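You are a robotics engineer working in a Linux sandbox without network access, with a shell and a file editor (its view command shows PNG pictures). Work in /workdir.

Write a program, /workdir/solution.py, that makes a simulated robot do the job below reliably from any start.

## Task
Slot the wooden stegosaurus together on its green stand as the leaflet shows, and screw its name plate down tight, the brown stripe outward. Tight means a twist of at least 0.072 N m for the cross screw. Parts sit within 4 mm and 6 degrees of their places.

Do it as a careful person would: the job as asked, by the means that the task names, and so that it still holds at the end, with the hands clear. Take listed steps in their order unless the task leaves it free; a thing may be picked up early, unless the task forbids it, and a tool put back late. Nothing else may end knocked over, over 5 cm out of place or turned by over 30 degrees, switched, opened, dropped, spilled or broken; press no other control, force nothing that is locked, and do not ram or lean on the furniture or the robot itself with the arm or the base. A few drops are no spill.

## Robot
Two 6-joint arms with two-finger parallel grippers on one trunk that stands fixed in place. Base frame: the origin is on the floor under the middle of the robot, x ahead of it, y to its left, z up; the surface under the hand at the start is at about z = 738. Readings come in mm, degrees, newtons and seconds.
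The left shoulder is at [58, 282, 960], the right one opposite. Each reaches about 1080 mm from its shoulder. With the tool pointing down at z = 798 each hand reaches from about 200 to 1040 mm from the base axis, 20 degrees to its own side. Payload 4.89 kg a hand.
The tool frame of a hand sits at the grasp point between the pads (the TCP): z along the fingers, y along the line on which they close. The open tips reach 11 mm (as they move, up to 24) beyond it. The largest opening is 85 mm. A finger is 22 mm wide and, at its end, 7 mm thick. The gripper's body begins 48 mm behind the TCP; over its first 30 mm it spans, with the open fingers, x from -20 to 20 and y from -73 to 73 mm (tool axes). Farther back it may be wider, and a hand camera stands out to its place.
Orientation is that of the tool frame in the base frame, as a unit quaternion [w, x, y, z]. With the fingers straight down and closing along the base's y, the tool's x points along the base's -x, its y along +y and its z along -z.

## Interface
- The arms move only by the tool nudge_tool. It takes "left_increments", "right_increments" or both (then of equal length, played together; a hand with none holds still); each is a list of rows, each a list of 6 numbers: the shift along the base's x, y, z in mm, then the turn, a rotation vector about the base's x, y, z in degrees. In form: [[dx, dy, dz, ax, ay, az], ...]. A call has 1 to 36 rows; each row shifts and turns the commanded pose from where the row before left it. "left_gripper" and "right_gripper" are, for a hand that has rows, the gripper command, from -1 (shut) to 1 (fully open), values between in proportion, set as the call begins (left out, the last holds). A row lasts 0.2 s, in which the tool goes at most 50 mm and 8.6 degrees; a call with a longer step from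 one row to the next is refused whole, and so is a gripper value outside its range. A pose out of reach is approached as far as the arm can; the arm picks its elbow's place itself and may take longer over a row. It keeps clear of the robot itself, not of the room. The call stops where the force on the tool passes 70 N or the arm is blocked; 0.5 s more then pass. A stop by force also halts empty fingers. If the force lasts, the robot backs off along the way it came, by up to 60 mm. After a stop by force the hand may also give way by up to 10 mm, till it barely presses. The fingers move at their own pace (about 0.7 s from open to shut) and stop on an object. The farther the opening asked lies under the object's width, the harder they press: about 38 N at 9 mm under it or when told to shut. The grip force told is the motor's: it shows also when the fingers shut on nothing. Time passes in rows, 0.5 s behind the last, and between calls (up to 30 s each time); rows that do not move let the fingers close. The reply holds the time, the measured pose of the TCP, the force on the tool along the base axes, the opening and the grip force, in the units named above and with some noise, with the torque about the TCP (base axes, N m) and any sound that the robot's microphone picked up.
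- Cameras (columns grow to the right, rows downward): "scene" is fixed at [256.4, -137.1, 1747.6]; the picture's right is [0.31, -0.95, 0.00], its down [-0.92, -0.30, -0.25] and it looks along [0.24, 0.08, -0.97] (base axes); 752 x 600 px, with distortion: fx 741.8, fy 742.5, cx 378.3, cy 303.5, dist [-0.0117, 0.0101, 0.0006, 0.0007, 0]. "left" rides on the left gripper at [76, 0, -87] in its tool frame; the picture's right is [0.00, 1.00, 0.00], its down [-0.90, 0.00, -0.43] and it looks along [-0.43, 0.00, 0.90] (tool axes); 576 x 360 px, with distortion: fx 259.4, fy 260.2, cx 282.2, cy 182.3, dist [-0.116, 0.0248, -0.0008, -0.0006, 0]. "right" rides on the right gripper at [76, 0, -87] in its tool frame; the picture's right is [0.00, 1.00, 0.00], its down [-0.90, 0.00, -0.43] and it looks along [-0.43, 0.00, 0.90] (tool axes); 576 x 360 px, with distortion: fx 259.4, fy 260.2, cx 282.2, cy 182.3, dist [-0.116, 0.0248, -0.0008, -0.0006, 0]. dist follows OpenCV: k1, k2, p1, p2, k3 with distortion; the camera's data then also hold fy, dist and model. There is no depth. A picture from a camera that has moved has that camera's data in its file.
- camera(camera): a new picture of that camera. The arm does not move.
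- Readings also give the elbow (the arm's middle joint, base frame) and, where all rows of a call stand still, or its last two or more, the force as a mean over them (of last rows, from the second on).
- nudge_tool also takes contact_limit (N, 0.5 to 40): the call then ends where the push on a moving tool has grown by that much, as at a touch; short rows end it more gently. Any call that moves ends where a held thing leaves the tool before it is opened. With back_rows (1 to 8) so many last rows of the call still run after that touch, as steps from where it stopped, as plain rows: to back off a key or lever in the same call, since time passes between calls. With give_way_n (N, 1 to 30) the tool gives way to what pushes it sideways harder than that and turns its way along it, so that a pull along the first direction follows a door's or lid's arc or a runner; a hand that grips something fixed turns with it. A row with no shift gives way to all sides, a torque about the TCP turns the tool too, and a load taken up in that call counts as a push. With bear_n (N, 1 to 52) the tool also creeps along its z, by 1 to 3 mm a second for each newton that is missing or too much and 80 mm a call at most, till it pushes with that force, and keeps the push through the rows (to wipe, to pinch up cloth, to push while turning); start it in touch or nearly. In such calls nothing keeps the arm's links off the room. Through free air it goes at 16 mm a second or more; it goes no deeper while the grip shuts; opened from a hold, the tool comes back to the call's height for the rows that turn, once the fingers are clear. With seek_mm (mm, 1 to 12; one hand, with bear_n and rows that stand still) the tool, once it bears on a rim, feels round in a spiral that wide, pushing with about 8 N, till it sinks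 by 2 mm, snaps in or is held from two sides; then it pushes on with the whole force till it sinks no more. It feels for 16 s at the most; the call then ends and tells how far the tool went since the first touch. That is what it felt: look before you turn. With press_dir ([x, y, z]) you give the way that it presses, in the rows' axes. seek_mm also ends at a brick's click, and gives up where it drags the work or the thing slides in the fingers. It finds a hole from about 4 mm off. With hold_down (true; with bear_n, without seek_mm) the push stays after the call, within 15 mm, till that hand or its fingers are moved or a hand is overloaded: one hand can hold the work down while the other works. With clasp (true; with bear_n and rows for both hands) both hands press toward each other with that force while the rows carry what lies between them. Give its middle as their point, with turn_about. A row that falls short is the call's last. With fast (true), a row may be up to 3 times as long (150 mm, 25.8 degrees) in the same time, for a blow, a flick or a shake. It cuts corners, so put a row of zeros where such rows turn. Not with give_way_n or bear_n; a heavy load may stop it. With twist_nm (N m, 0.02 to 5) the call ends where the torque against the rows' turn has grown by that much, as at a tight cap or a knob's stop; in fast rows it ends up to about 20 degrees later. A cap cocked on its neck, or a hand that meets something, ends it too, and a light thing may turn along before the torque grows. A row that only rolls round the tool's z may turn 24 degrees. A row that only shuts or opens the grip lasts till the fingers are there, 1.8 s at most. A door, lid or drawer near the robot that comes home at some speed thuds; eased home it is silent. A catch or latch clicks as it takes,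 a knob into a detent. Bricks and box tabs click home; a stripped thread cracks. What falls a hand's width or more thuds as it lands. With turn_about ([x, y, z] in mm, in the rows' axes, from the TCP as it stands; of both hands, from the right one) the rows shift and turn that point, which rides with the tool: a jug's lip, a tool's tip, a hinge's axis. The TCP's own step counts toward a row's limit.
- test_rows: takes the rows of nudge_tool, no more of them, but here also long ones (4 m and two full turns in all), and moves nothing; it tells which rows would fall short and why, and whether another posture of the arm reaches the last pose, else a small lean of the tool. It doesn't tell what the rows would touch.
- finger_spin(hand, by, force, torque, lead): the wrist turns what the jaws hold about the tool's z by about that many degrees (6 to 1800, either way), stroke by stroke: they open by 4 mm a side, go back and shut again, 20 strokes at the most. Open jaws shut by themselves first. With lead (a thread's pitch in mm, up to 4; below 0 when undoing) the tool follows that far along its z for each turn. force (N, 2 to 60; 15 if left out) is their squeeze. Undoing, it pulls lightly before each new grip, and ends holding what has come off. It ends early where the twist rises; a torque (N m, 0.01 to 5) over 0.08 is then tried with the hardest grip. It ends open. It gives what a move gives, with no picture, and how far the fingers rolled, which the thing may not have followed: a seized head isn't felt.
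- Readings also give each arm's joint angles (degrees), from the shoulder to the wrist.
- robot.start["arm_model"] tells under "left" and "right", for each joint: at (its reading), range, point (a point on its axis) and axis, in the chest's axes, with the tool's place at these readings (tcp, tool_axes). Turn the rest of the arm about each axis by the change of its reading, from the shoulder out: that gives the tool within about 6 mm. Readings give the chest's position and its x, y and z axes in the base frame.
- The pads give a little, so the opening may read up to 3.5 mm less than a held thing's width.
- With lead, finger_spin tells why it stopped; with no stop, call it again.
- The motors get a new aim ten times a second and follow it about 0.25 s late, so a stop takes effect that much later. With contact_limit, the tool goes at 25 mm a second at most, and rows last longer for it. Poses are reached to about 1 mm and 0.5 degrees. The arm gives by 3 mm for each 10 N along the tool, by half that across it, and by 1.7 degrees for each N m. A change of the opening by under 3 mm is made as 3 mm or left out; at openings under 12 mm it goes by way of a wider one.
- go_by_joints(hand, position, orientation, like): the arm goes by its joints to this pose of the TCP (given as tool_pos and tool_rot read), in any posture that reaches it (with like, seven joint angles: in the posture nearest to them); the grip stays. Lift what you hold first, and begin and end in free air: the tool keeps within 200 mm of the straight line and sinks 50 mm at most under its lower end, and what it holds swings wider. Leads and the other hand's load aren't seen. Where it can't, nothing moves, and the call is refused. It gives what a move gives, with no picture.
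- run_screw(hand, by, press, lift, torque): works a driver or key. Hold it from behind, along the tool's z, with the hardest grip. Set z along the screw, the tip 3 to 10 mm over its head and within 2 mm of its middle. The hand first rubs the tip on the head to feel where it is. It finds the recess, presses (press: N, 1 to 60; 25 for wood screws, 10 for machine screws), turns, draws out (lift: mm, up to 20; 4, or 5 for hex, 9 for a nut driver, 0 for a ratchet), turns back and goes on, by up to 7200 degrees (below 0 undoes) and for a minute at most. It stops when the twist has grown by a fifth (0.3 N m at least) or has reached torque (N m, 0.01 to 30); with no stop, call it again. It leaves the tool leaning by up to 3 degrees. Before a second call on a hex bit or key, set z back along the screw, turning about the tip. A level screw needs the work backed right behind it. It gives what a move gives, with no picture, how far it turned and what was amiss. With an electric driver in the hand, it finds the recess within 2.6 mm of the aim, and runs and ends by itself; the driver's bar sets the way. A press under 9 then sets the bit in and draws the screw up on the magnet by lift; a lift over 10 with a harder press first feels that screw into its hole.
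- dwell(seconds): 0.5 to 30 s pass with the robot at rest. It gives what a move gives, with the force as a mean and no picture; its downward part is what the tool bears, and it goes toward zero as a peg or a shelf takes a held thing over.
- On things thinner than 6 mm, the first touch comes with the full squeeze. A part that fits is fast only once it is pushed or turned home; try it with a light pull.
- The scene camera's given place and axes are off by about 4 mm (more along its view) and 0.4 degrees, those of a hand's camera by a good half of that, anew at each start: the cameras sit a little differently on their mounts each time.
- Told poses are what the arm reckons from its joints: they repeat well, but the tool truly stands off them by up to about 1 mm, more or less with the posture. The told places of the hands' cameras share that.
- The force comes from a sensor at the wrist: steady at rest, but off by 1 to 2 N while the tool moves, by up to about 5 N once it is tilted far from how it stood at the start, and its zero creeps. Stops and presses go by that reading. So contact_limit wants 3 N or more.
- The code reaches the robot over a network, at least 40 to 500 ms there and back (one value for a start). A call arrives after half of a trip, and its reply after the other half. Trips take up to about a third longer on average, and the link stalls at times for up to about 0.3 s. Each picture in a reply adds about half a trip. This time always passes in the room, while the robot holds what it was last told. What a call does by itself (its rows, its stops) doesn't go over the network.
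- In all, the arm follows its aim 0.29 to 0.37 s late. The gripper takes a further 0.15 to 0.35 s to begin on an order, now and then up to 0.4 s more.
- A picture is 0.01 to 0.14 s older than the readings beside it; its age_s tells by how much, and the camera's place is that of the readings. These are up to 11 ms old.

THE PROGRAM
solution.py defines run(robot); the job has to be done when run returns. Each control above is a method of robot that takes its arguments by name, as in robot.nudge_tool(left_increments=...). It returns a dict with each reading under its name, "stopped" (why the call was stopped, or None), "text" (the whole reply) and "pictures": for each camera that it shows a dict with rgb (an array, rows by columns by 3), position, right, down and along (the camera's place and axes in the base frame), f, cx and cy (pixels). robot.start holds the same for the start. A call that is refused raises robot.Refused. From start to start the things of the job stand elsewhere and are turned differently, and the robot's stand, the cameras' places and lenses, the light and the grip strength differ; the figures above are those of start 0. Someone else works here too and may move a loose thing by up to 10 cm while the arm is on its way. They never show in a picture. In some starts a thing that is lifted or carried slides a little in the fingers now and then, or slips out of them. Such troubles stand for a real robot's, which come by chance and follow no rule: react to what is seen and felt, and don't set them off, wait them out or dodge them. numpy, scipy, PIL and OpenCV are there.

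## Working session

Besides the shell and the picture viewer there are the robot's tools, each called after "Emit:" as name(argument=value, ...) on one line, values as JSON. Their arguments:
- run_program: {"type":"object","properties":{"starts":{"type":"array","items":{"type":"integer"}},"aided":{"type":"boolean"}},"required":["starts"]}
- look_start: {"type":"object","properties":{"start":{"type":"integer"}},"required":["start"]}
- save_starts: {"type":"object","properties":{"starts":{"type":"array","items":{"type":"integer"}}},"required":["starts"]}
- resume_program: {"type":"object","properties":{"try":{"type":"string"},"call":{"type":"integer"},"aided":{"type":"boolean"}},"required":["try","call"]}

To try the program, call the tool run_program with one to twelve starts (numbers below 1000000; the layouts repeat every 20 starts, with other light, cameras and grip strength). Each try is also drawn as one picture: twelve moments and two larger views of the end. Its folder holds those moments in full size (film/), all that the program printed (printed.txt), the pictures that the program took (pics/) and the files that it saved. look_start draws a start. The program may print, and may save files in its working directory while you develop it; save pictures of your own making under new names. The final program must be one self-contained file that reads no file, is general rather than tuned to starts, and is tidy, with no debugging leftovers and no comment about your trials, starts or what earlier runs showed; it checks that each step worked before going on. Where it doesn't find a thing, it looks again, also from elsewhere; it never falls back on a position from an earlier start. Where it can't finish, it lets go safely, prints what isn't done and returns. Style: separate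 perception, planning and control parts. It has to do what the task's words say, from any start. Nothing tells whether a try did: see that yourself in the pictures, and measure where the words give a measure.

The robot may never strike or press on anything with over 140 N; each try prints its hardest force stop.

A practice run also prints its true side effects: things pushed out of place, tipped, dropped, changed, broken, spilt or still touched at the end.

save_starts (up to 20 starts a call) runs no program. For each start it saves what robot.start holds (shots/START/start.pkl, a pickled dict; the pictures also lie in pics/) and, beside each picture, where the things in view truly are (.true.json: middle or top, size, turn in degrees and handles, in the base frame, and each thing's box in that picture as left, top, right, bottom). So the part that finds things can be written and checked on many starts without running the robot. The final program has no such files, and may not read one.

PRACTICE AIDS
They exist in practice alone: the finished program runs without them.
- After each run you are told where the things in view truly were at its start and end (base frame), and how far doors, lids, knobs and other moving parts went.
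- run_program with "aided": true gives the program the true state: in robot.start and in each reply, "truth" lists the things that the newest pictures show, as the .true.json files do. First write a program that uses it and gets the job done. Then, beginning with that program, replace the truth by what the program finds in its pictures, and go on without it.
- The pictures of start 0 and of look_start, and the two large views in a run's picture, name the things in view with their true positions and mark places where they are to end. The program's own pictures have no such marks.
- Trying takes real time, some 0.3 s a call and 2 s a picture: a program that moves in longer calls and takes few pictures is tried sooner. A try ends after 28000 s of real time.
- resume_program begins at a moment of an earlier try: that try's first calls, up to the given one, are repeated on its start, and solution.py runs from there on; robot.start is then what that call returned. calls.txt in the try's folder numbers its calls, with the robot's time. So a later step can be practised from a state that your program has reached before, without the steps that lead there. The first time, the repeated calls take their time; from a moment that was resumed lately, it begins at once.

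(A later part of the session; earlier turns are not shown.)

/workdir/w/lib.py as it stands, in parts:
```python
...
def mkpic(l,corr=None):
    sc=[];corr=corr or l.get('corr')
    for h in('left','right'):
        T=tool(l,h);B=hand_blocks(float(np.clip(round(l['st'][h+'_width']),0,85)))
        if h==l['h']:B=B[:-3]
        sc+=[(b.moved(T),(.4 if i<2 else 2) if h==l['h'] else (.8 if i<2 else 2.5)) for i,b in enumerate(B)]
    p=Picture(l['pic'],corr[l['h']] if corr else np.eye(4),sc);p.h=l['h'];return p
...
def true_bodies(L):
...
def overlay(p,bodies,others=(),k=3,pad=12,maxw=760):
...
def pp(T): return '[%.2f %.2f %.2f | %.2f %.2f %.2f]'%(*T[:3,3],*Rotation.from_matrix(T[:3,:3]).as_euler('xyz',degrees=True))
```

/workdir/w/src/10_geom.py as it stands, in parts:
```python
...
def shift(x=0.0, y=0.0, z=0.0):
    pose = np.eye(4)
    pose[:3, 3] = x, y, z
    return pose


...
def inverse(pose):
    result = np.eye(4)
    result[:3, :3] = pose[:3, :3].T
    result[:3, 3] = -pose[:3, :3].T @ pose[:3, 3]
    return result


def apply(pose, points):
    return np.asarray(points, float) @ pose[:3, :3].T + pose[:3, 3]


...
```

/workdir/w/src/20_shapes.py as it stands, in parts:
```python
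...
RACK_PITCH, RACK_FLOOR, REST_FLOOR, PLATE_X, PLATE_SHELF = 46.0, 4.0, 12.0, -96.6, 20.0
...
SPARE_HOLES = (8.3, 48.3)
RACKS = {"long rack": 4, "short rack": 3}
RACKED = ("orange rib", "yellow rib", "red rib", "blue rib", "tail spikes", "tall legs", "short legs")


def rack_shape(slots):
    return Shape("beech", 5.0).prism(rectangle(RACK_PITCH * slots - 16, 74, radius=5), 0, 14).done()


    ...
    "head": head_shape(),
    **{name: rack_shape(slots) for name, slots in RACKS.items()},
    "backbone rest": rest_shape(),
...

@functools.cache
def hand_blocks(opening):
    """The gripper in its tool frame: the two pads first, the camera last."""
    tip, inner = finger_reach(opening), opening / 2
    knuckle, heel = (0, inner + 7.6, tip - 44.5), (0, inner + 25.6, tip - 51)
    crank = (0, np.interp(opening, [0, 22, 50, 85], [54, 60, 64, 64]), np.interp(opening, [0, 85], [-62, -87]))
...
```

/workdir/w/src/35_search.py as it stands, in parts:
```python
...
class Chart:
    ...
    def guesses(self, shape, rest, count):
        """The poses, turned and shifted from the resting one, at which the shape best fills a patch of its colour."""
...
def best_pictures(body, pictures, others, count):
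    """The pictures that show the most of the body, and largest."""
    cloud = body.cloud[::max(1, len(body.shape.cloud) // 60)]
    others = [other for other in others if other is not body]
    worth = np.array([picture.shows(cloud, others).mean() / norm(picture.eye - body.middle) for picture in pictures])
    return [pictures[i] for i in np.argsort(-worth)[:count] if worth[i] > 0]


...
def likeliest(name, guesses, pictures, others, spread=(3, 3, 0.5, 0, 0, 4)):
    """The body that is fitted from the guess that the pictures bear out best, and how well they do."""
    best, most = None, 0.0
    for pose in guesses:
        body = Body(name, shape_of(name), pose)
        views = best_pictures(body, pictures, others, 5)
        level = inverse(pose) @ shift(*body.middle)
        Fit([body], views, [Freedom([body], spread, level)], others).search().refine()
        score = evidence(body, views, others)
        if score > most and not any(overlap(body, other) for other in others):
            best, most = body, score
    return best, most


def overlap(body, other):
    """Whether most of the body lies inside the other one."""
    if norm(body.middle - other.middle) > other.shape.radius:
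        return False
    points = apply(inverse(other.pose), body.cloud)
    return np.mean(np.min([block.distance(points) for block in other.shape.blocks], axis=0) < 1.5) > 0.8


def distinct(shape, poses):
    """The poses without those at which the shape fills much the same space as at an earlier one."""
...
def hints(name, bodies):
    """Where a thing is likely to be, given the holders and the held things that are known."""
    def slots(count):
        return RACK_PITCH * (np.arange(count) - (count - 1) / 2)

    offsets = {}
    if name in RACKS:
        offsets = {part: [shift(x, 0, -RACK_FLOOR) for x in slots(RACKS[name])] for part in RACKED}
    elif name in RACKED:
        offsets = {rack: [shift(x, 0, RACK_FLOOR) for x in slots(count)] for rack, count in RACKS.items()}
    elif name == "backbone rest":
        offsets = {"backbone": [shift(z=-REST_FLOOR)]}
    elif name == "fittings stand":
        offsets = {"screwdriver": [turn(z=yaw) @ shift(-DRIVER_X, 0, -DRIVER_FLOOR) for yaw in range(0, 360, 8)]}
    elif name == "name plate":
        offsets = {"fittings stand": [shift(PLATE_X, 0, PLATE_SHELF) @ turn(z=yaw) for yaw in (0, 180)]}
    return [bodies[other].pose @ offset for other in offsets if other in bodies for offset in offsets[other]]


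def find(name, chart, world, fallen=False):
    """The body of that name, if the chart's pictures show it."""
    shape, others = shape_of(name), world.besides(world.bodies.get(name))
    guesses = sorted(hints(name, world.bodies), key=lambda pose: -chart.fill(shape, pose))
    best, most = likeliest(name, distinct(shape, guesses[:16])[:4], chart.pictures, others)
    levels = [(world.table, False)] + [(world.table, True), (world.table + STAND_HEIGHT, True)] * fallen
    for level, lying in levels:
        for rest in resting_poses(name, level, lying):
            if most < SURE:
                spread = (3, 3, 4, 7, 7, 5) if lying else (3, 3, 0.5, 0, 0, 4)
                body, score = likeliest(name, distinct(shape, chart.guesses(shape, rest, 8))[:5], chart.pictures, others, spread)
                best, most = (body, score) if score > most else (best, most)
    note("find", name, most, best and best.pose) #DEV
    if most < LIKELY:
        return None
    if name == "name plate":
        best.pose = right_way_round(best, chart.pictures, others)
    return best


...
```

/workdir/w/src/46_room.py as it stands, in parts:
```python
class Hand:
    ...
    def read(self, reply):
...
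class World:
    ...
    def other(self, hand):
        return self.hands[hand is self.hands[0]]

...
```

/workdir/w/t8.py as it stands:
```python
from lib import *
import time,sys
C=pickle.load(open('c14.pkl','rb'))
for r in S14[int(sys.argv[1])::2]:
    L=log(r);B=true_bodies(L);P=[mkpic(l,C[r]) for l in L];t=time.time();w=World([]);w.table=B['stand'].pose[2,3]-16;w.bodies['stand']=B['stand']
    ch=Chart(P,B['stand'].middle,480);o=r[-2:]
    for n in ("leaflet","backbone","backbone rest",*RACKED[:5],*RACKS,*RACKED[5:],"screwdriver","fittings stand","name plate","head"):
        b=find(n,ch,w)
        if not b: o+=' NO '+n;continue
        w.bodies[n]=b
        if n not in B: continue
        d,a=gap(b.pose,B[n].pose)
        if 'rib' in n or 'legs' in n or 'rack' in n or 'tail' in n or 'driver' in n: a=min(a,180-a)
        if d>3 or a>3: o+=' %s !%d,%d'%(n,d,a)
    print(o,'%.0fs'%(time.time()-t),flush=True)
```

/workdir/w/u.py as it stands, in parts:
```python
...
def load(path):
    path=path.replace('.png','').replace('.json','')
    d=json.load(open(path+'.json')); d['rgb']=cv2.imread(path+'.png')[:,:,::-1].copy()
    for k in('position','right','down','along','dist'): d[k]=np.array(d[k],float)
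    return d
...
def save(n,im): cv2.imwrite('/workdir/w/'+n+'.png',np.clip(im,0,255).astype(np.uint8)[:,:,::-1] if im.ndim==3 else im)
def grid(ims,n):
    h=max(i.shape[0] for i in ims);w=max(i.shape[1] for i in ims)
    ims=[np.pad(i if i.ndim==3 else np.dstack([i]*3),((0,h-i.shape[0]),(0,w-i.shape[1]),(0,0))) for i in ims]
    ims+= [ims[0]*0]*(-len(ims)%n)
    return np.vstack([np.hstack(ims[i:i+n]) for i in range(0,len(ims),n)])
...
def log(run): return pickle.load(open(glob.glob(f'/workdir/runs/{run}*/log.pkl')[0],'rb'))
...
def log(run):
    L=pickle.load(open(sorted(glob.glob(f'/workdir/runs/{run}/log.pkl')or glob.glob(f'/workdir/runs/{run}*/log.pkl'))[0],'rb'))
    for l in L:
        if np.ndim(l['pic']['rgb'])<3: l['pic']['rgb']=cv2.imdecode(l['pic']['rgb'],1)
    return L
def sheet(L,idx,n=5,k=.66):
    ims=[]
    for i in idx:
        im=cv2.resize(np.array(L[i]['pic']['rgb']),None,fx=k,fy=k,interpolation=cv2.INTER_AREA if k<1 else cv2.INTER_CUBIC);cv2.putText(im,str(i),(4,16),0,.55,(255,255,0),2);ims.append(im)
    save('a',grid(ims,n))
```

View /workdir/start0/pics/000_scene.png

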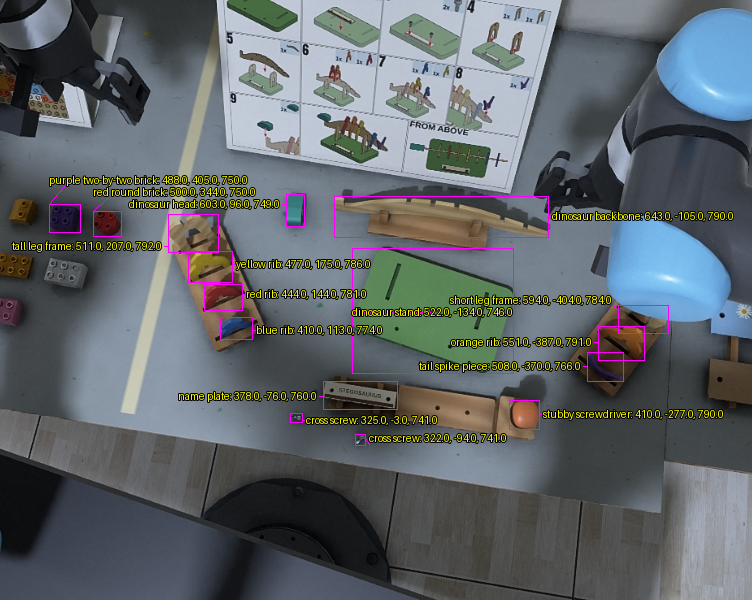

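```bash
cd /workdir/w; python -c "
from u import *
L=log('014_start21');sheet(L,range(20),4,.8)
for t in L[0]['truth']: print(t)
"; cat exp_base.py; head -c 2500 all.txt
```

```text
{'name': 'dinosaur stand', 'centre': [545.0, 64.0, 742.0], 'size': [200.0, 122.0, 16.0], 'yaw': -83.0, 'tilt': 0, 'foot_top_z': [734.0, 750.0]}
{'name': 'short leg frame', 'centre': [631.0, -146.0, 780.0], 'size': [5.0, 54.0, 84.0], 'yaw': 14.0, 'tilt': 0, 'foot_top_z': [738.0, 822.0]}
{'name': 'tall leg frame', 'centre': [599.0, 320.0, 789.0], 'size': [5.0, 54.0, 101.0], 'yaw': 4.0, 'tilt': 0, 'foot_top_z': [738.0, 839.0]}
{'name': 'red rib', 'centre': [507.0, 313.0, 777.0], 'size': [5.0, 52.0, 78.0], 'yaw': 4.0, 'tilt': 0, 'foot_top_z': [738.0, 816.0]}
{'name': 'orange rib', 'centre': [586.0, -157.0, 787.0], 'size': [5.0, 58.0, 98.0], 'yaw': 14.0, 'tilt': 0, 'foot_top_z': [738.0, 836.0]}
{'name': 'yellow rib', 'centre': [553.0, 316.0, 783.0], 'size': [5.0, 58.0, 89.0], 'yaw': 4.0, 'tilt': 0, 'foot_top_z': [738.0, 827.0]}
{'name': 'blue rib', 'centre': [461.0, 309.0, 770.0], 'size': [5.0, 44.0, 64.0], 'yaw': 4.0, 'tilt': 0, 'foot_top_z': [738.0, 802.0]}
{'name': 'tail spike piece', 'centre': [541.0, -168.0, 762.0], 'size': [5.0, 54.0, 48.0], 'yaw': 14.0, 'tilt': 0, 'foot_top_z': [738.0, 786.0]}
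{'name': 'dinosaur backbone', 'centre': [680.0, 134.0, 786.0], 'size': [297.0, 5.0, 80.0], 'yaw': -84.0, 'tilt': 0, 'foot_top_z': [746.0, 826.0]}
{'name': 'dinosaur head', 'centre': [489.0, 221.0, 746.0], 'size': [46.0, 22.0, 23.0], 'yaw': -4.0, 'tilt': 0, 'foot_top_z': [734.0, 757.0]}
{'name': 'name plate', 'centre': [406.0, 87.0, 756.0], 'size': [96.0, 22.0, 4.0], 'yaw': -75.0, 'tilt': 0, 'foot_top_z': [754.0, 758.0]}
{'name': 'cross screw', 'centre': [631.0, 89.0, 738.0], 'size': [9.0, 9.0, 16.0], 'yaw': 32.0, 'tilt': 78, 'foot_top_z': [731.0, 745.0]}
{'name': 'cross screw', 'centre': [750.0, 36.0, 738.0], 'size': [9.0, 9.0, 16.0], 'yaw': 136.0, 'tilt': 78, 'foot_top_z': [731.0, 745.0]}
{'name': 'stubby screwdriver', 'centre': [459.0, -110.0, 786.0], 'size': [95.0, 36.0, 33.0], 'yaw': 101.0, 'tilt': 83, 'foot_top_z': [737.0, 836.0], 'handles': [[460.0, -113.0, 812.0]]}
{'name': 'fittings stand', 'centre': [432.0, -6.0, 752.0], 'size': [272.0, 49.0, 36.0], 'yaw': -75.0, 'tilt': 0, 'foot_top_z': [734.0, 770.0]}
{'name': 'corrugated card', 'centre': [604.0, -414.0, 748.0], 'size': [165.0, 54.0, 4.0], 'yaw': -80.0, 'tilt': 0, 'foot_top_z': [746.0, 750.0]}
import pickle
LOG=[];TAG=['']
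CAMERA=frame([76,0,-87],[-.4305,0,.9026],[-.9026,0,-.4305])
class A:
    def __init__(s,robot,h):
        s.r=robot;s.h=h;st=robot.start
        m=st['arm_model'][h]
        s.chain=Chain(m,shift(0,0,960)); s.upd(st); s.aim=s.T.copy()
    def upd(s,d):
        A.last=d;s.d=d;q=d[s.h+'_tool_rot'];s.T=shift(*d[s.h+'_tool_pos']);s.T[:3,:3]=Rotation.from_quat([*q[1:],q[0]]).as_matrix(); return d
    def move(s,*Ts,grip=None,step=45,swing=8,still=0,**k):
        P=[s.aim]
        for T in Ts:
            if s.chain.solve(T) is None: raise Exception(('UNREACH',s.chain.solve(T,False).round()))
            P+=s.chain.way(P[-1],T,step,swing)
        rows=[list(map(float,np.r_[b[:3,3]-a[:3,3],rotation_between(a,b)])) for a,b in zip(P,P[1:])]+[[0.]*6]*still
        while rows:
            a={s.h+'_increments':rows[:36]}; rows=rows[36:]
            if grip is not None: a[s.h+'_gripper']=float(grip/42.5-1)
            d=s.upd(s.r.nudge_tool(**a,**k))
            if d['stopped']: break
        s.aim=P[-1];g=gap(s.T,s.aim)
        ex=[l for l in d['text'].split('\n') if not l.startswith(('t:','left_','right_','chest')) and 'joints allow' not in l]
        if ex or k or grip is not None or g[0]>1.5: print(s.h,d['t'],'at',s.T[:3,3].round(1),'err',(s.T[:3,3]-s.aim[:3,3]).round(1),'%.1f'%g[1],'F',d[s.h+'_contact_force'],'w',d[s.h+'_width'],d[s.h+'_gripper_force'],[e[:260] for e in ex])
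        if d['stopped'] or g[0]>3 or g[1]>2 or 'bear_n' in k: s.aim=s.T.copy()
        return d
    def call(s,f,**k):
        d=s.upd(getattr(s.r,f)(hand=s.h,**k)); s.aim=s.T.copy()
        print(f,k,d['t'],s.T[:3,3].round(1),s.T[:3,2].round(3),'yaw %.0f'%bearing(-s.T[:3,0]),d[s.h+'_width'],d[s.h+'_torque'],{a:b for a,b in d.items() if not a.startswith(('left_','right_','chest','text','truth','pictures')) and 'allow' not in a}); return d
    def tr(s,*n):
        print('  TR',[(t['name'][:7],t['centre'],t['yaw'],t['tilt']) for t in s.shot()['truth'] if any(k in t['name'] for k in n)])
    def grip(s,w): return s.move(grip=w,still=1)
    def cam(s,tgt,along,down,dist): return frame(np.array(tgt)-unit(along)*dist,along,down)@inverse(CAMERA)
    def view(s,tgt,yaw,pitch,dist):
        T=pointing_down([0,0,0],yaw,pitch); return shift(*(np.array(tgt)-apply(T@CAMERA,[0,0,dist])))@T
    def look(s,*T):
        s.move(*T,still=1); return s.shot()
    def shot(s,cam=None):
        cam=cam or s.h
        d=s.r.camera(camera=cam); LOG.append(dict(tag=TAG[0],h=cam,pic=d['pictures'][cam],st={k:v for k,v in A.last.items() if k!='pictures'},truth=d.get('truth'))); return d
def run(robot):
    import contextlib
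    with open('out.txt','w') as f, contextlib.redirect_stdout(f):
        try: go(robot)
        finally: pickle.dump(LOG,open('log.pkl','wb'))
4.12.0
--- 0 [556.9, 277.5, 1029.3] [586.5, -268.5, 1038.7] [ 256.4 -137.1 1747.6] 741.8 259.4 [-0.0, 0.2, 960.0]
   dinosaur stand [522.0, -134.0, 746.0] [200.0, 122.0, 16.0] -91.0 0 [738.0, 754.0]
   short leg frame [594.0, -404.0, 784.0] [5.0, 54.0, 84.0] -22.0 0 [742.0, 826.0]
   tall leg frame [511.0, 207.0, 792.0] [5.0, 54.0, 101.0] 43.0 0 [742.0, 843.0]
   red rib [444.0, 144.0, 781.0] [5.0, 52.0, 78.0] 43.0 0 [742.0, 820.0]
   orange rib [551.0, -387.0, 791.0] [5.0, 58.0, 98.0] -22.0 0 [742.0, 840.0]
   yellow rib [477.0, 175.0, 786.0] [5.0, 58.0, 89.0] 43.0 0 [742.0, 831.0]
   blue rib [410.0, 113.0, 774.0] [5.0, 44.0, 64.0] 43.0 0 [742.0, 806.0]
   tail spike piece [508.0, -370.0, 766.0] [5.0, 54.0, 48.0] -22.0 0 [742.0, 790.0]
   dinosaur backbone [643.0, -105.0, 790.0] [297.0, 5.0, 80.0] -81.0 0 [750.0, 830.0]
   dinosaur head [603.0, 96.0, 749.0] [46.0, 22.0, 23.0] -165.0 0 [738.0, 761.0]
   name plate [378.0, -76.0, 760.0] [96.0, 22.0, 4.0] -81.0 0 [758.0, 762.0]
   cross screw [322.0, -94.0, 741.0] [9.0, 9.0, 16.0] -156.0 78 [734.0, 748.0]
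   cross screw [325.0, -3.0, 741.0] [9.0, 9.0, 16.0] 136.0 78 [734.0, 748.0]
   red round brick [500.0, 344.0, 750.0] [32.0, 32.0, 23.0] 97.0 0 [738.0, 761.0]
   stubby screwdriver [410.0, -277.0, 790.0] [95.0, 36.0, 33.0] 95.0 83 [741.0, 839.0]
   purple two-by-two brick [488.0, 405.0, 750.0] [32.0, 32.0, 23.0] -79.0 0 [738.0, 761.0]
--- 1 [492.1, 476.4, 990.1] [559.7, -27.7, 1043.6] [ 343.   184.1 1718.7] 602.3 259.4 [0.1, 0.1, 960.0]
   dinosaur stand [545.0, 63.0, 755.0] [200.0, 122.0, 16.0] -83.0 0 [747.0, 763.0]
   short leg frame [631.0, -146.0, 793.0] [5.0, 54.0, 84.0] 14.0 0 [751.0, 835.0]
   tall leg frame [599.0, 319.0, 801.0] [5.0, 54.0, 101.0] 4.0 0 [751.0, 852.0]
   red rib [507.0, 312.0, 790.0] [5.0, 52.0, 78.0] 4.0 0 [751.0, 829.0]
   orange rib [586.0, -157.0, 800.0] [5.0, 58.0, 98.0] 14.0 0 [751.0, 849.0]
   yellow rib [553.0, 316.0, 795.0] [5.0, 58.0, 89.0] 4.0 0 [751.0, 840.0]
   blue rib [461.0, 309.0, 783.0] [5.0, 44.0, 64.0] 4.0 0 [751.0, 815.0]
   tail spike piece [541.0, -168.0, 775.0] [5.0, 54.0, 48.0] 14.0 0 [751.0, 799.0]
   dinosaur backbone [680.0, 134.0, 799.0] [297.0, 5.0, 80.0] -84.0 0 [759.0, 839.0]
   dinosaur head [489.0, 221.0, 758.0] [46.0, 22.0, 23.0] -4.0 0 [747.0, 770.0]
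   name plate [406.0, 87.0, 769.0] [96.0, 22.0, 4.0] -75.0 0 [767.0, 771.0]
   cross screw [631.0, 89.0, 750.0] [9.0, 9.0, 16.0] 32.0 78 [743.0, 757.0]
   cross screw [750.0, 36.0, 750.0] [9.0, 9.0,
```

View /workdir/w/a.png

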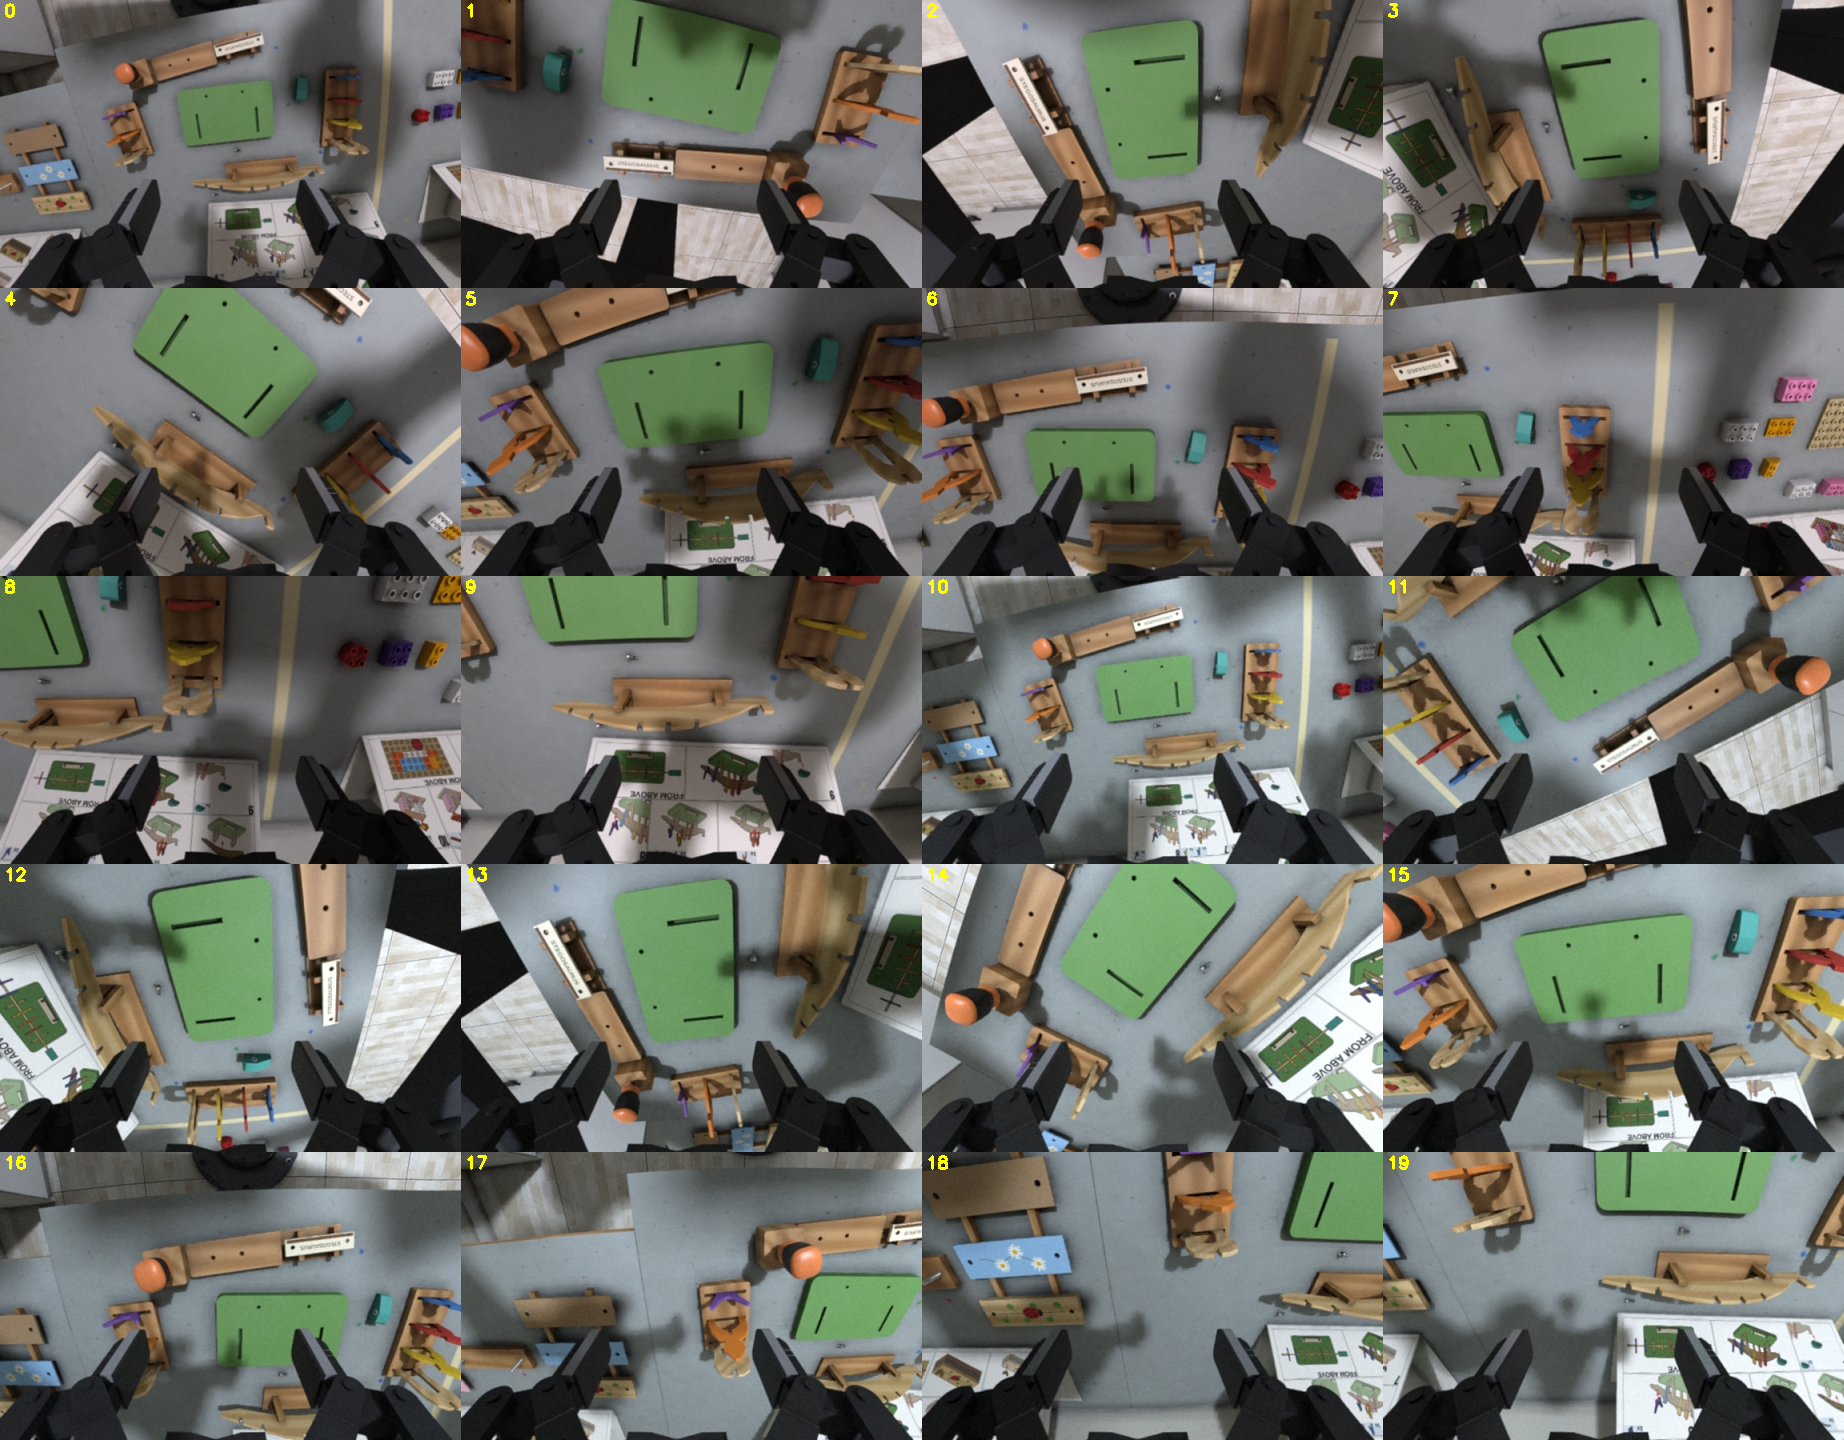

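```bash
cd /workdir/w; export OMP_NUM_THREADS=1 OPENBLAS_NUM_THREADS=1
python - <<'E'
import re
s=open('src/35_search.py').read()
s=s.replace("distinct(shape, guesses[:16])[:4]","distinct(shape, guesses[:20])[:12]")
s=s.replace("""        if score > most and not any(overlap(body, other) for other in others):
            best, most = body, score
    return best, most

""","""        if score > most and is_possible(body, others):
            best, most = body, score
    return best, most


def is_possible(body, others):
    \"\"\"Whether the body has room of its own and, if it is the leaflet, faces the robot from beyond the rest.\"\"\"
    if body.name == "leaflet":
        return body.pose[0, 1] > 0.5 and all(apply(inverse(body.pose), other.middle)[1] < 0 for other in others)
    return not any(overlap(body, other) for other in others)

""")
open('src/35_search.py','w').write(s)
s=open('t8.py').read()
s=s.replace("        if n not in B: continue","        if n=='leaflet': o+=' leaf'+pp(inverse(B['stand'].pose)@b.pose)\n        if n not in B: continue")
open('t8.py','w').write(s)
E
python t8.py 0 & python t8.py 1; wait
```

```text
23 leaf[156.58 197.32 -15.84 | 0.00 0.00 -9.00] leaflet !6,0 screwdriver !0,10 21s
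21 leaf[-138.64 236.70 -15.75 | 0.00 0.00 -3.09] leaflet !3,0 screwdriver !0,70 22s
28 leaf[5.73 -244.36 -15.73 | 0.00 0.00 172.95] leaflet !3,0 screwdriver !0,66 21s
24 leaf[-69.61 228.81 -15.82 | 0.00 0.00 -1.73] blue rib !2,3 long rack !436,12 short rack !441,11 screwdriver !0,35 23s
31 leaf[31.27 246.55 -15.95 | 0.00 0.00 9.72] leaflet !3,0 screwdriver !1,64 23s
29 leaf[44.68 261.26 -15.74 | 0.00 0.00 5.29] leaflet !4,0 screwdriver !0,85 22s
35 leaf[39.49 229.31 -15.64 | 0.00 0.00 -2.01] leaflet !3,0 long rack !558,45 short rack !542,45 screwdriver !0,26 23s
33 leaf[-95.16 244.70 -16.00 | 0.00 0.00 12.69] leaflet !5,0 screwdriver !1,48 24s
38 leaf[-89.68 226.59 -15.78 | 0.00 0.00 8.75] leaflet !4,0 screwdriver !0,68 24s
37 leaf[-2.84 260.27 -15.79 | 0.00 0.00 -13.63] screwdriver !1,55 24s
```

```bash
cd /workdir/w; export OMP_NUM_THREADS=1 OPENBLAS_NUM_THREADS=1
cat > t12.py <<'E'
from lib import *
C=pickle.load(open('c14.pkl','rb'));ims=[]
for r in ('014_start24','014_start35','014_start21'):
    L=log(r);B=true_bodies(L);P=[mkpic(l,C[r]) for l in L]
    oth=[b for n,b in B.items() if 'rack' not in n and 'legs' not in n and 'screw ' not in n]
    for n in RACKS:
        for at in RACKS:
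            b,s=likeliest(n,[B[at].pose@shift(x) for x in ((0,) if n==at else (-23,23))],P,oth)
            print(r,n,'at',at,'%.2f'%s)
            if n=='long rack' and r[-2:]!='21': ims+=[overlay(p,[b],oth,k=3,maxw=380) for p in best_pictures(b,P,oth,5)]
save('a',grid(ims,5))
E
python t12.py; grep -c . all.txt; python - <<'E'
import json,glob,numpy as np
for s in range(20):
    T={}
    for f in glob.glob(f'/workdir/shots/{s}/pics/*.true.json'):
        d=json.load(open(f)); d=d if isinstance(d,list) else d.get('things',d)
        for t in d: T[t['name']]=t
    print(s,[(n[:5],T[n]['yaw']) for n in T if 'rib' in n or 'leg' in n or 'tail' in n])
E
```

```text
014_start24 long rack at long rack 0.48
014_start24 long rack at short rack 0.57
014_start24 short rack at long rack 0.48
014_start24 short rack at short rack 0.75
014_start35 long rack at long rack 0.54
014_start35 long rack at short rack 0.50
014_start35 short rack at long rack 0.50
014_start35 short rack at short rack 0.62
014_start21 long rack at long rack 0.52
014_start21 long rack at short rack 0.48
014_start21 short rack at long rack 0.42
014_start21 short rack at short rack 0.59
341
0 [('short', -22.0), ('tall ', 43.0), ('red r', 43.0), ('orang', -22.0), ('yello', 43.0), ('blue ', 43.0), ('tail ', -22.0)]
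1 [('short', 14.0), ('tall ', 4.0), ('red r', 4.0), ('orang', 14.0), ('yello', 4.0), ('blue ', 4.0), ('tail ', 14.0)]
2 [('short', -4.0), ('tall ', -33.0), ('red r', -33.0), ('orang', -4.0), ('yello', -33.0), ('blue ', -33.0), ('tail ', -4.0)]
3 [('short', 39.0), ('tall ', -20.0), ('red r', -20.0), ('orang', 39.0), ('yello', -20.0), ('blue ', -20.0), ('tail ', 39.0)]
4 [('short', -13.0), ('tall ', -25.0), ('red r', -25.0), ('orang', -13.0), ('yello', -25.0), ('blue ', -25.0), ('tail ', -13.0)]
5 [('short', 0.0), ('tall ', 17.0), ('red r', 17.0), ('orang', 0.0), ('yello', 17.0), ('blue ', 17.0), ('tail ', 0.0)]
6 [('short', 6.0), ('tall ', 12.0), ('red r', 12.0), ('orang', 6.0), ('yello', 12.0), ('blue ', 12.0), ('tail ', 6.0)]
7 [('short', -44.0), ('tall ', -19.0), ('red r', -19.0), ('orang', -44.0), ('yello', -19.0), ('blue ', -19.0), ('tail ', -44.0)]
8 [('short', -48.0), ('tall ', -56.0), ('red r', -56.0), ('orang', -48.0), ('yello', -56.0), ('blue ', -56.0), ('tail ', -48.0)]
9 [('short', -23.0), ('tall ', 0.0), ('red r', 0.0), ('orang', -23.0), ('yello', 0.0), ('blue ', 0.0), ('tail ', -23.0)]
10 [('short', -30.0), ('tall ', 2.0), ('red r', 2.0), ('orang', -30.0), ('yello', 2.0), ('blue ', 2.0), ('tail ', -30.0)]
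11 [('short', -13.0), ('tall ', 14.0), ('red r', 14.0), ('orang', -13.0), ('yello', 14.0), ('blue ', 14.0), ('tail ', -13.0)]
12 [('short', 1.0), ('tall ', -5.0), ('red r', -5.0), ('orang', 1.0), ('yello', -5.0), ('blue ', -5.0), ('tail ', 1.0)]
13 [('short', -45.0), ('tall ', -22.0), ('red r', -22.0), ('orang', -45.0), ('yello', -22.0), ('blue ', -22.0), ('tail ', -45.0)]
14 [('short', -11.0), ('tall ', -8.0), ('red r', -8.0), ('orang', -11.0), ('yello', -8.0), ('blue ', -8.0), ('tail ', -11.0)]
15 [('short', -11.0), ('tall ', 34.0), ('red r', 34.0), ('orang', -11.0), ('yello', 34.0), ('blue ', 34.0), ('tail ', -11.0)]
16 [('short', 44.0), ('tall ', 27.0), ('red r', 27.0), ('orang', 44.0), ('yello', 27.0), ('blue ', 27.0), ('tail ', 44.0)]
17 [('short', -17.0), ('tall ', -13.0), ('red r', -13.0), ('orang', -17.0), ('yello', -13.0), ('blue ', -13.0), ('tail ', -17.0)]
18 [('short', -32.0), ('tall ', 0.0), ('red r', 0.0), ('orang', -32.0), ('yello', 0.0), ('blue ', 0.0), ('tail ', -32.0)]
19 [('short', 8.0), ('tall ', 21.0), ('red r', 21.0), ('orang', 8.0), ('yello', 21.0), ('blue ', 21.0), ('tail ', 8.0)]
```

View /workdir/w/a.png

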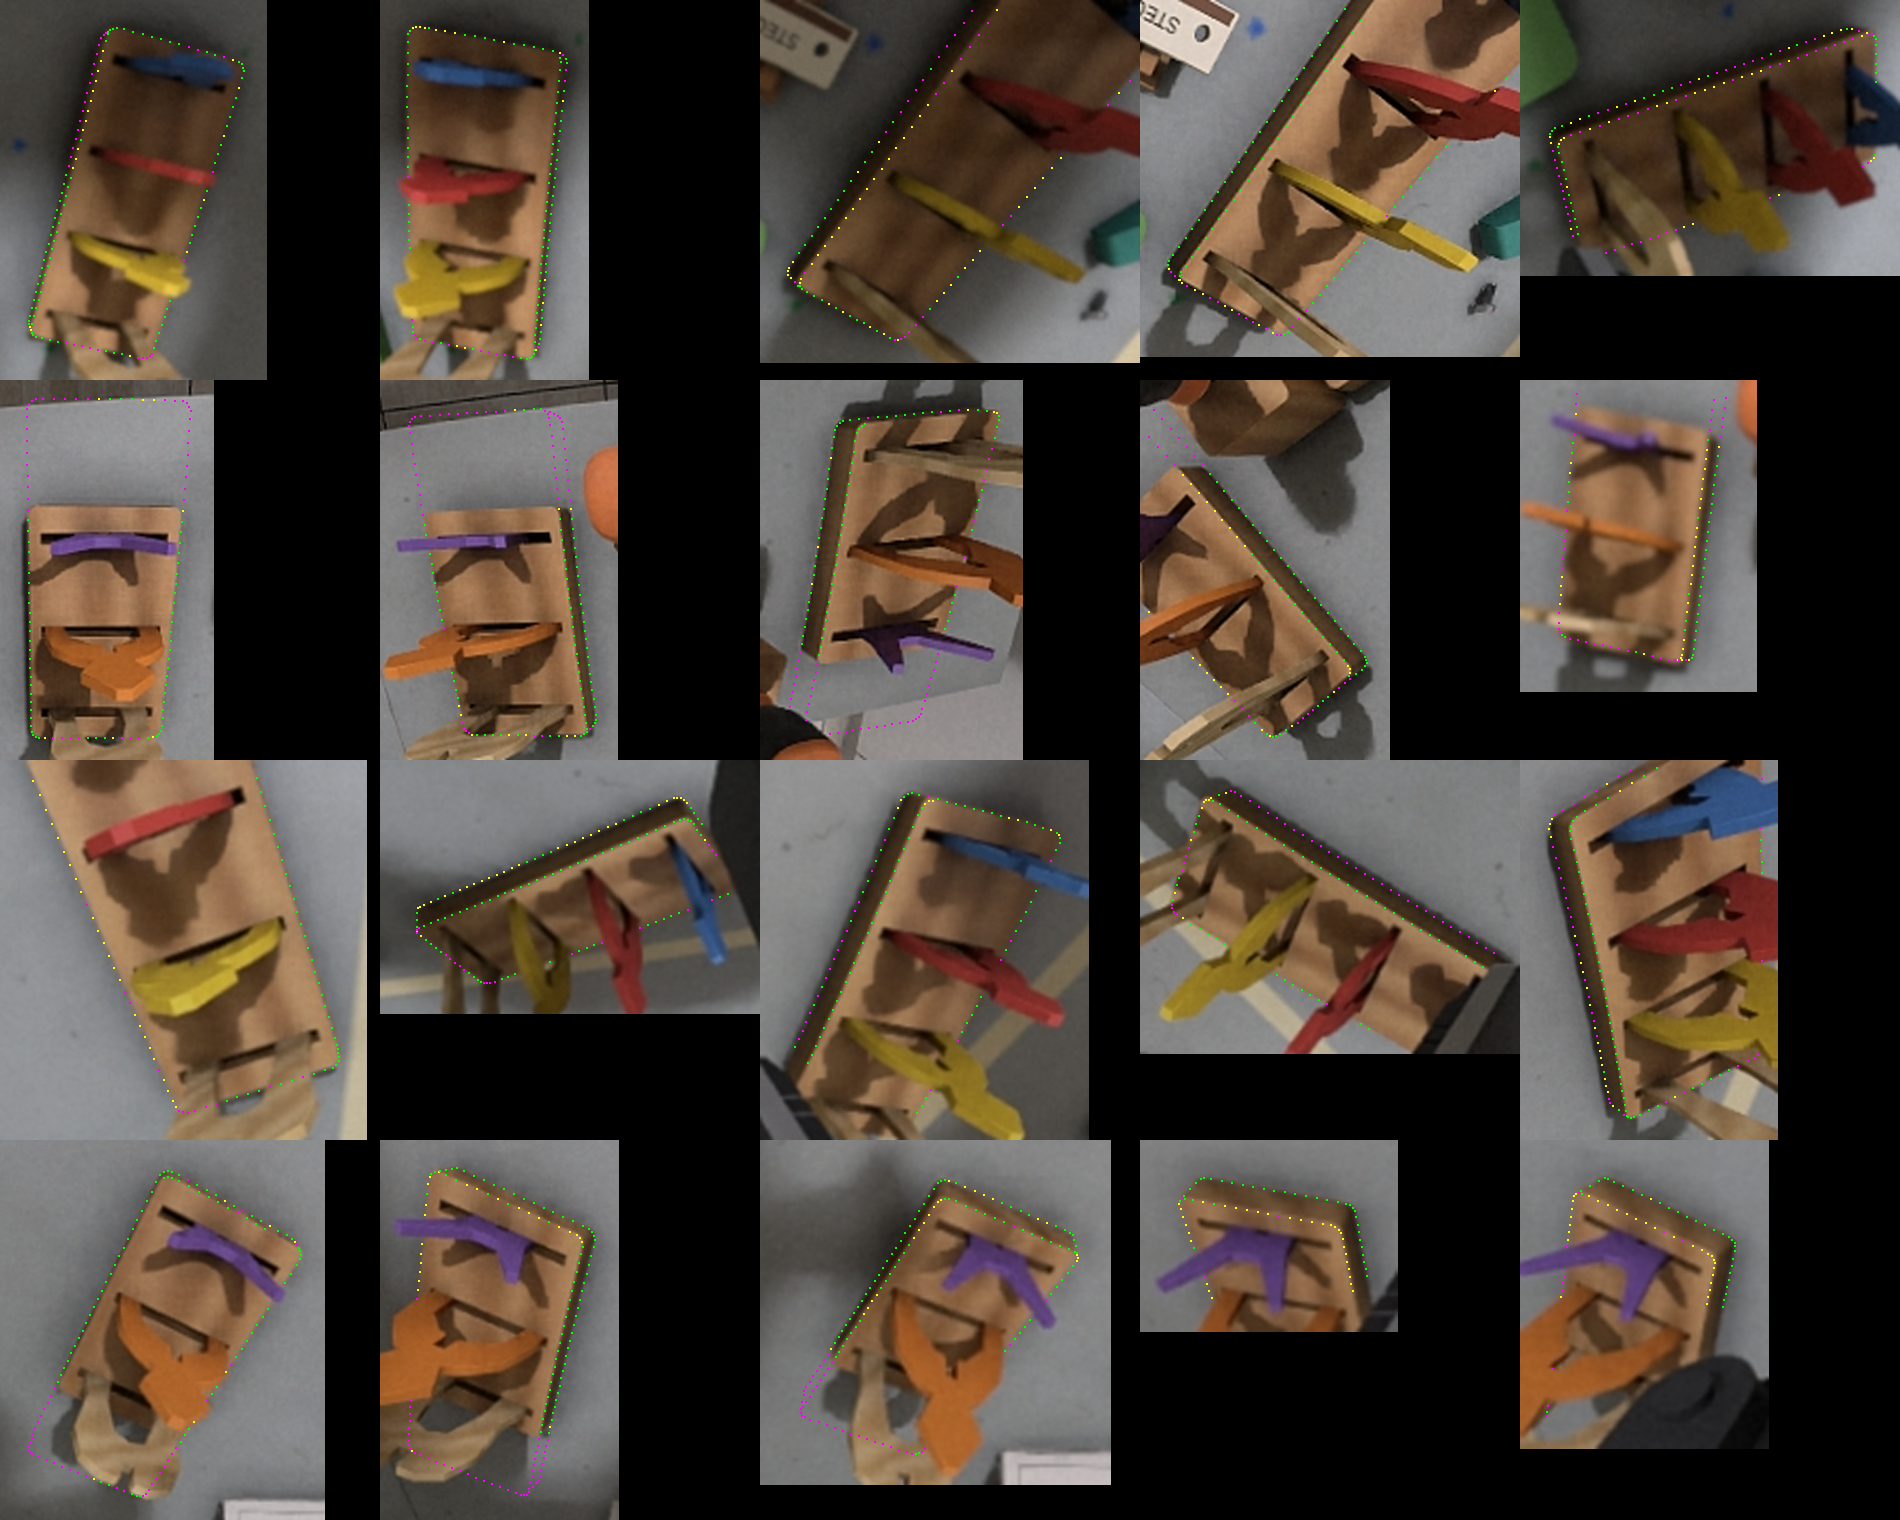

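```bash
cd /workdir/w; python - <<'E'
s=open('src/20_shapes.py').read()
s=s.replace('''RACKS = {"long rack": 4, "short rack": 3}
RACKED = ("orange rib", "yellow rib", "red rib", "blue rib", "tail spikes", "tall legs", "short legs")
''','''RACKS = {"long rack": ("yellow rib", "red rib", "blue rib", "tall legs"), "short rack": ("orange rib", "tail spikes", "short legs")}
RACKED = {part: rack for rack, parts in RACKS.items() for part in parts}
HOLDERS = {**RACKED, "backbone": "backbone rest", "name plate": "fittings stand", "screwdriver": "fittings stand"}
''')
s=s.replace("{name: rack_shape(slots) for name, slots in RACKS.items()}","{name: rack_shape(len(parts)) for name, parts in RACKS.items()}")
s=s.replace("\n\n\n\n@functools","\n\n\n@functools")
open('src/20_shapes.py','w').write(s)
s=open('src/35_search.py').read()
s=s.replace('''    def slots(count):
        return RACK_PITCH * (np.arange(count) - (count - 1) / 2)
''','''    def slots(rack):
        return RACK_PITCH * (np.arange(len(RACKS[rack])) - (len(RACKS[rack]) - 1) / 2)
''')
s=s.replace("for x in slots(RACKS[name])] for part in RACKED}","for x in slots(name)] for part in RACKS[name]}")
s=s.replace("for x in slots(count)] for rack, count in RACKS.items()}","for x in slots(rack)] for rack in RACKS}")
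s=s.replace("distinct(shape, guesses[:20])[:12]","distinct(shape, guesses[:16])[:6]")
open('src/35_search.py','w').write(s)
E
sed -n 1,200p /workdir/runs/009_start6/out.txt | cut -c1-260 | head -50; ls /workdir/runs/009_start6; grep -n "def go" -A60 /workdir/runs/009_start6/*.py 2>/dev/null | head -80
```

```text
right 199.0 at [304.5 -11.1 825.7] err [-1.5 -1.1 -0.3] 0.3 F [-0.3, -0.4, 0.3] w 36.0 0.0 []
right 202.1 at [304.9 -10.9 785.6] err [-1.1 -0.9 -0.4] 0.3 F [0.1, -0.1, 0.1] w 36.0 0.1 []
right 203.9 at [305.  -10.9 785.6] err [-1.  -0.9 -0.4] 0.3 F [0.0, -0.8, 0.4] w 22.0 32.1 []
right 208.0 at [394.6 -77.2 786.7] err [-1.5 -0.9 -0.3] 0.4 F [-0.2, -0.1, 0.1] w 22.0 32.0 []
right 210.9 at [395.3 -77.4 781.5] err [-0.8 -1.1  1.5] 0.4 F [-0.4, 0.2, -0.3] w 22.0 32.0 ["stopped in row 7 (right hand): the force on the tool changed by as much as was asked; the commanded pose now lies on the row's line, as far along as the tool got"]
right 212.5 at [395.4 -77.4 781.5] err [0.1 0.  0. ] 0.0 F [0.0, 0.6, -0.1] w 36.0 0.0 []
  TR [('dinosau', [439.0, -73.0, 749.0], -86.0, 0), ('name pl', [395.0, -76.0, 759.0], -86.0, 0), ('fitting', [305.0, -106.0, 759.0], -91.0, 0), ('slotted', [483.0, 217.0, 748.0], -78.0, 0)]
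right 218.0 at [ 449.9 -379.3 1029.4] err [-0.1  0.7 -0.6] 0.5 F [-0.4, 0.0, -0.1] w 85.1 0.0 []
  TR [('cross s', [394.0, -38.0, 776.0], -110.0, 3), ('cross s', [537.0, -257.0, 744.0], 137.0, 77)]
left 232.4 at [391.5 -37.5 789.3] err [-1.7  0.9 -9.6] 0.4 F [0.0, 0.2, 1.0] w 8.8 31.4 ['the left tool went since the first touch: [-2.0, 0.0, -7.1]', 'stopped in row 5 (left hand): it sank and bears again, or is held from two sides; the commanded pose is now
  TR [('dinosau', [438.0, -72.0, 749.0], -86.0, 0), ('name pl', [395.0, -75.0, 759.0], -85.0, 0), ('cross s', [392.0, -38.0, 762.0], -111.0, 0), ('cross s', [537.0, -257.0, 744.0], 137.0, 77)]
finger_spin {'by': 360, 'force': 15, 'lead': 0.8, 'torque': 0.03} 254.1 [392.2 -37.8 788.8] [-0.004 -0.004 -1.   ] yaw 180 14.4 [-0.01, 0.02, 0.01] {'stopped': None, 't': 254.1, 'fingers rolled': 360.0, 'strokes': 3}
  TR [('name pl', [395.0, -76.0, 759.0], -86.0, 0), ('cross s', [393.0, -38.0, 761.0], -111.0, 0), ('cross s', [537.0, -257.0, 744.0], 137.0, 77)]
finger_spin {'by': 720, 'force': 15, 'lead': 0.8, 'torque': 0.03} 306.0 [392.1 -38.5 787.6] [-0.012  0.006 -1.   ] yaw -180 14.4 [0.03, 0.02, -0.01] {'stopped': None, 't': 306.0, 'fingers rolled': 720.0, 'strokes': 5}
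  TR [('name pl', [395.0, -76.0, 759.0], -86.0, 0), ('cross s', [393.0, -38.0, 759.0], -110.0, 0)]
  TR [('cross s', [393.0, -38.0, 759.0], -110.0, 0)]
calls.txt
film
film.png
log.pkl
out.txt
pics
printed.txt
solution.py
204:def go(robot):
205-    L=A(robot,'left');R=A(robot,'right')
206-    home={L:pointing_down([450,330,1030]),R:pointing_down([450,-380,1030])}
207-    L.move(L.aim@shift(z=-80),home[L])
208-    ST=shift(439,-73,757)@turn(z=-85.6)
209-    G=pointing_down([306,-10,765+24.2-3.2],89)
210-    R.move(raised(G,170),raised(G,40),grip=36);R.shot();R.move(G,step=8,contact_limit=5);R.grip(0);R.shot();R.move(raised(G,60))
211-    P=pointing_down(apply(ST,[0,-43,4+24.2-3.2]),94.4)
212-    R.move(raised(P,60),raised(P,5),still=1);R.shot();R.move(raised(P,-2),step=1,contact_limit=4);R.grip(36);R.move(raised(P,40));R.tr('plate','stand');R.move(raised(P,160),home[R],grip=85)
213-    H=pointing_down(apply(ST,[-38,-43,4+24.4+12.5]),0)
214-    L.move(raised(H,150),raised(H,5),still=1);L.tr('cross')
215-    R.look(R.view(apply(ST,[-38,-43,10]),90,35,190))
216-    L.move(raised(H,1));L.move(still=5,bear_n=5,seek_mm=2.5);R.tr('cross','plate','dinosaur stand');L.shot()
217-    L.call('finger_spin',by=360,force=15,lead=.8,torque=.03);R.tr('cross','plate');L.shot()
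218-    L.call('finger_spin',by=720,force=15,lead=.8,torque=.03);R.tr('cross','plate');L.shot()
219-    L.move(raised(L.aim,30));R.tr('cross');L.shot()
```

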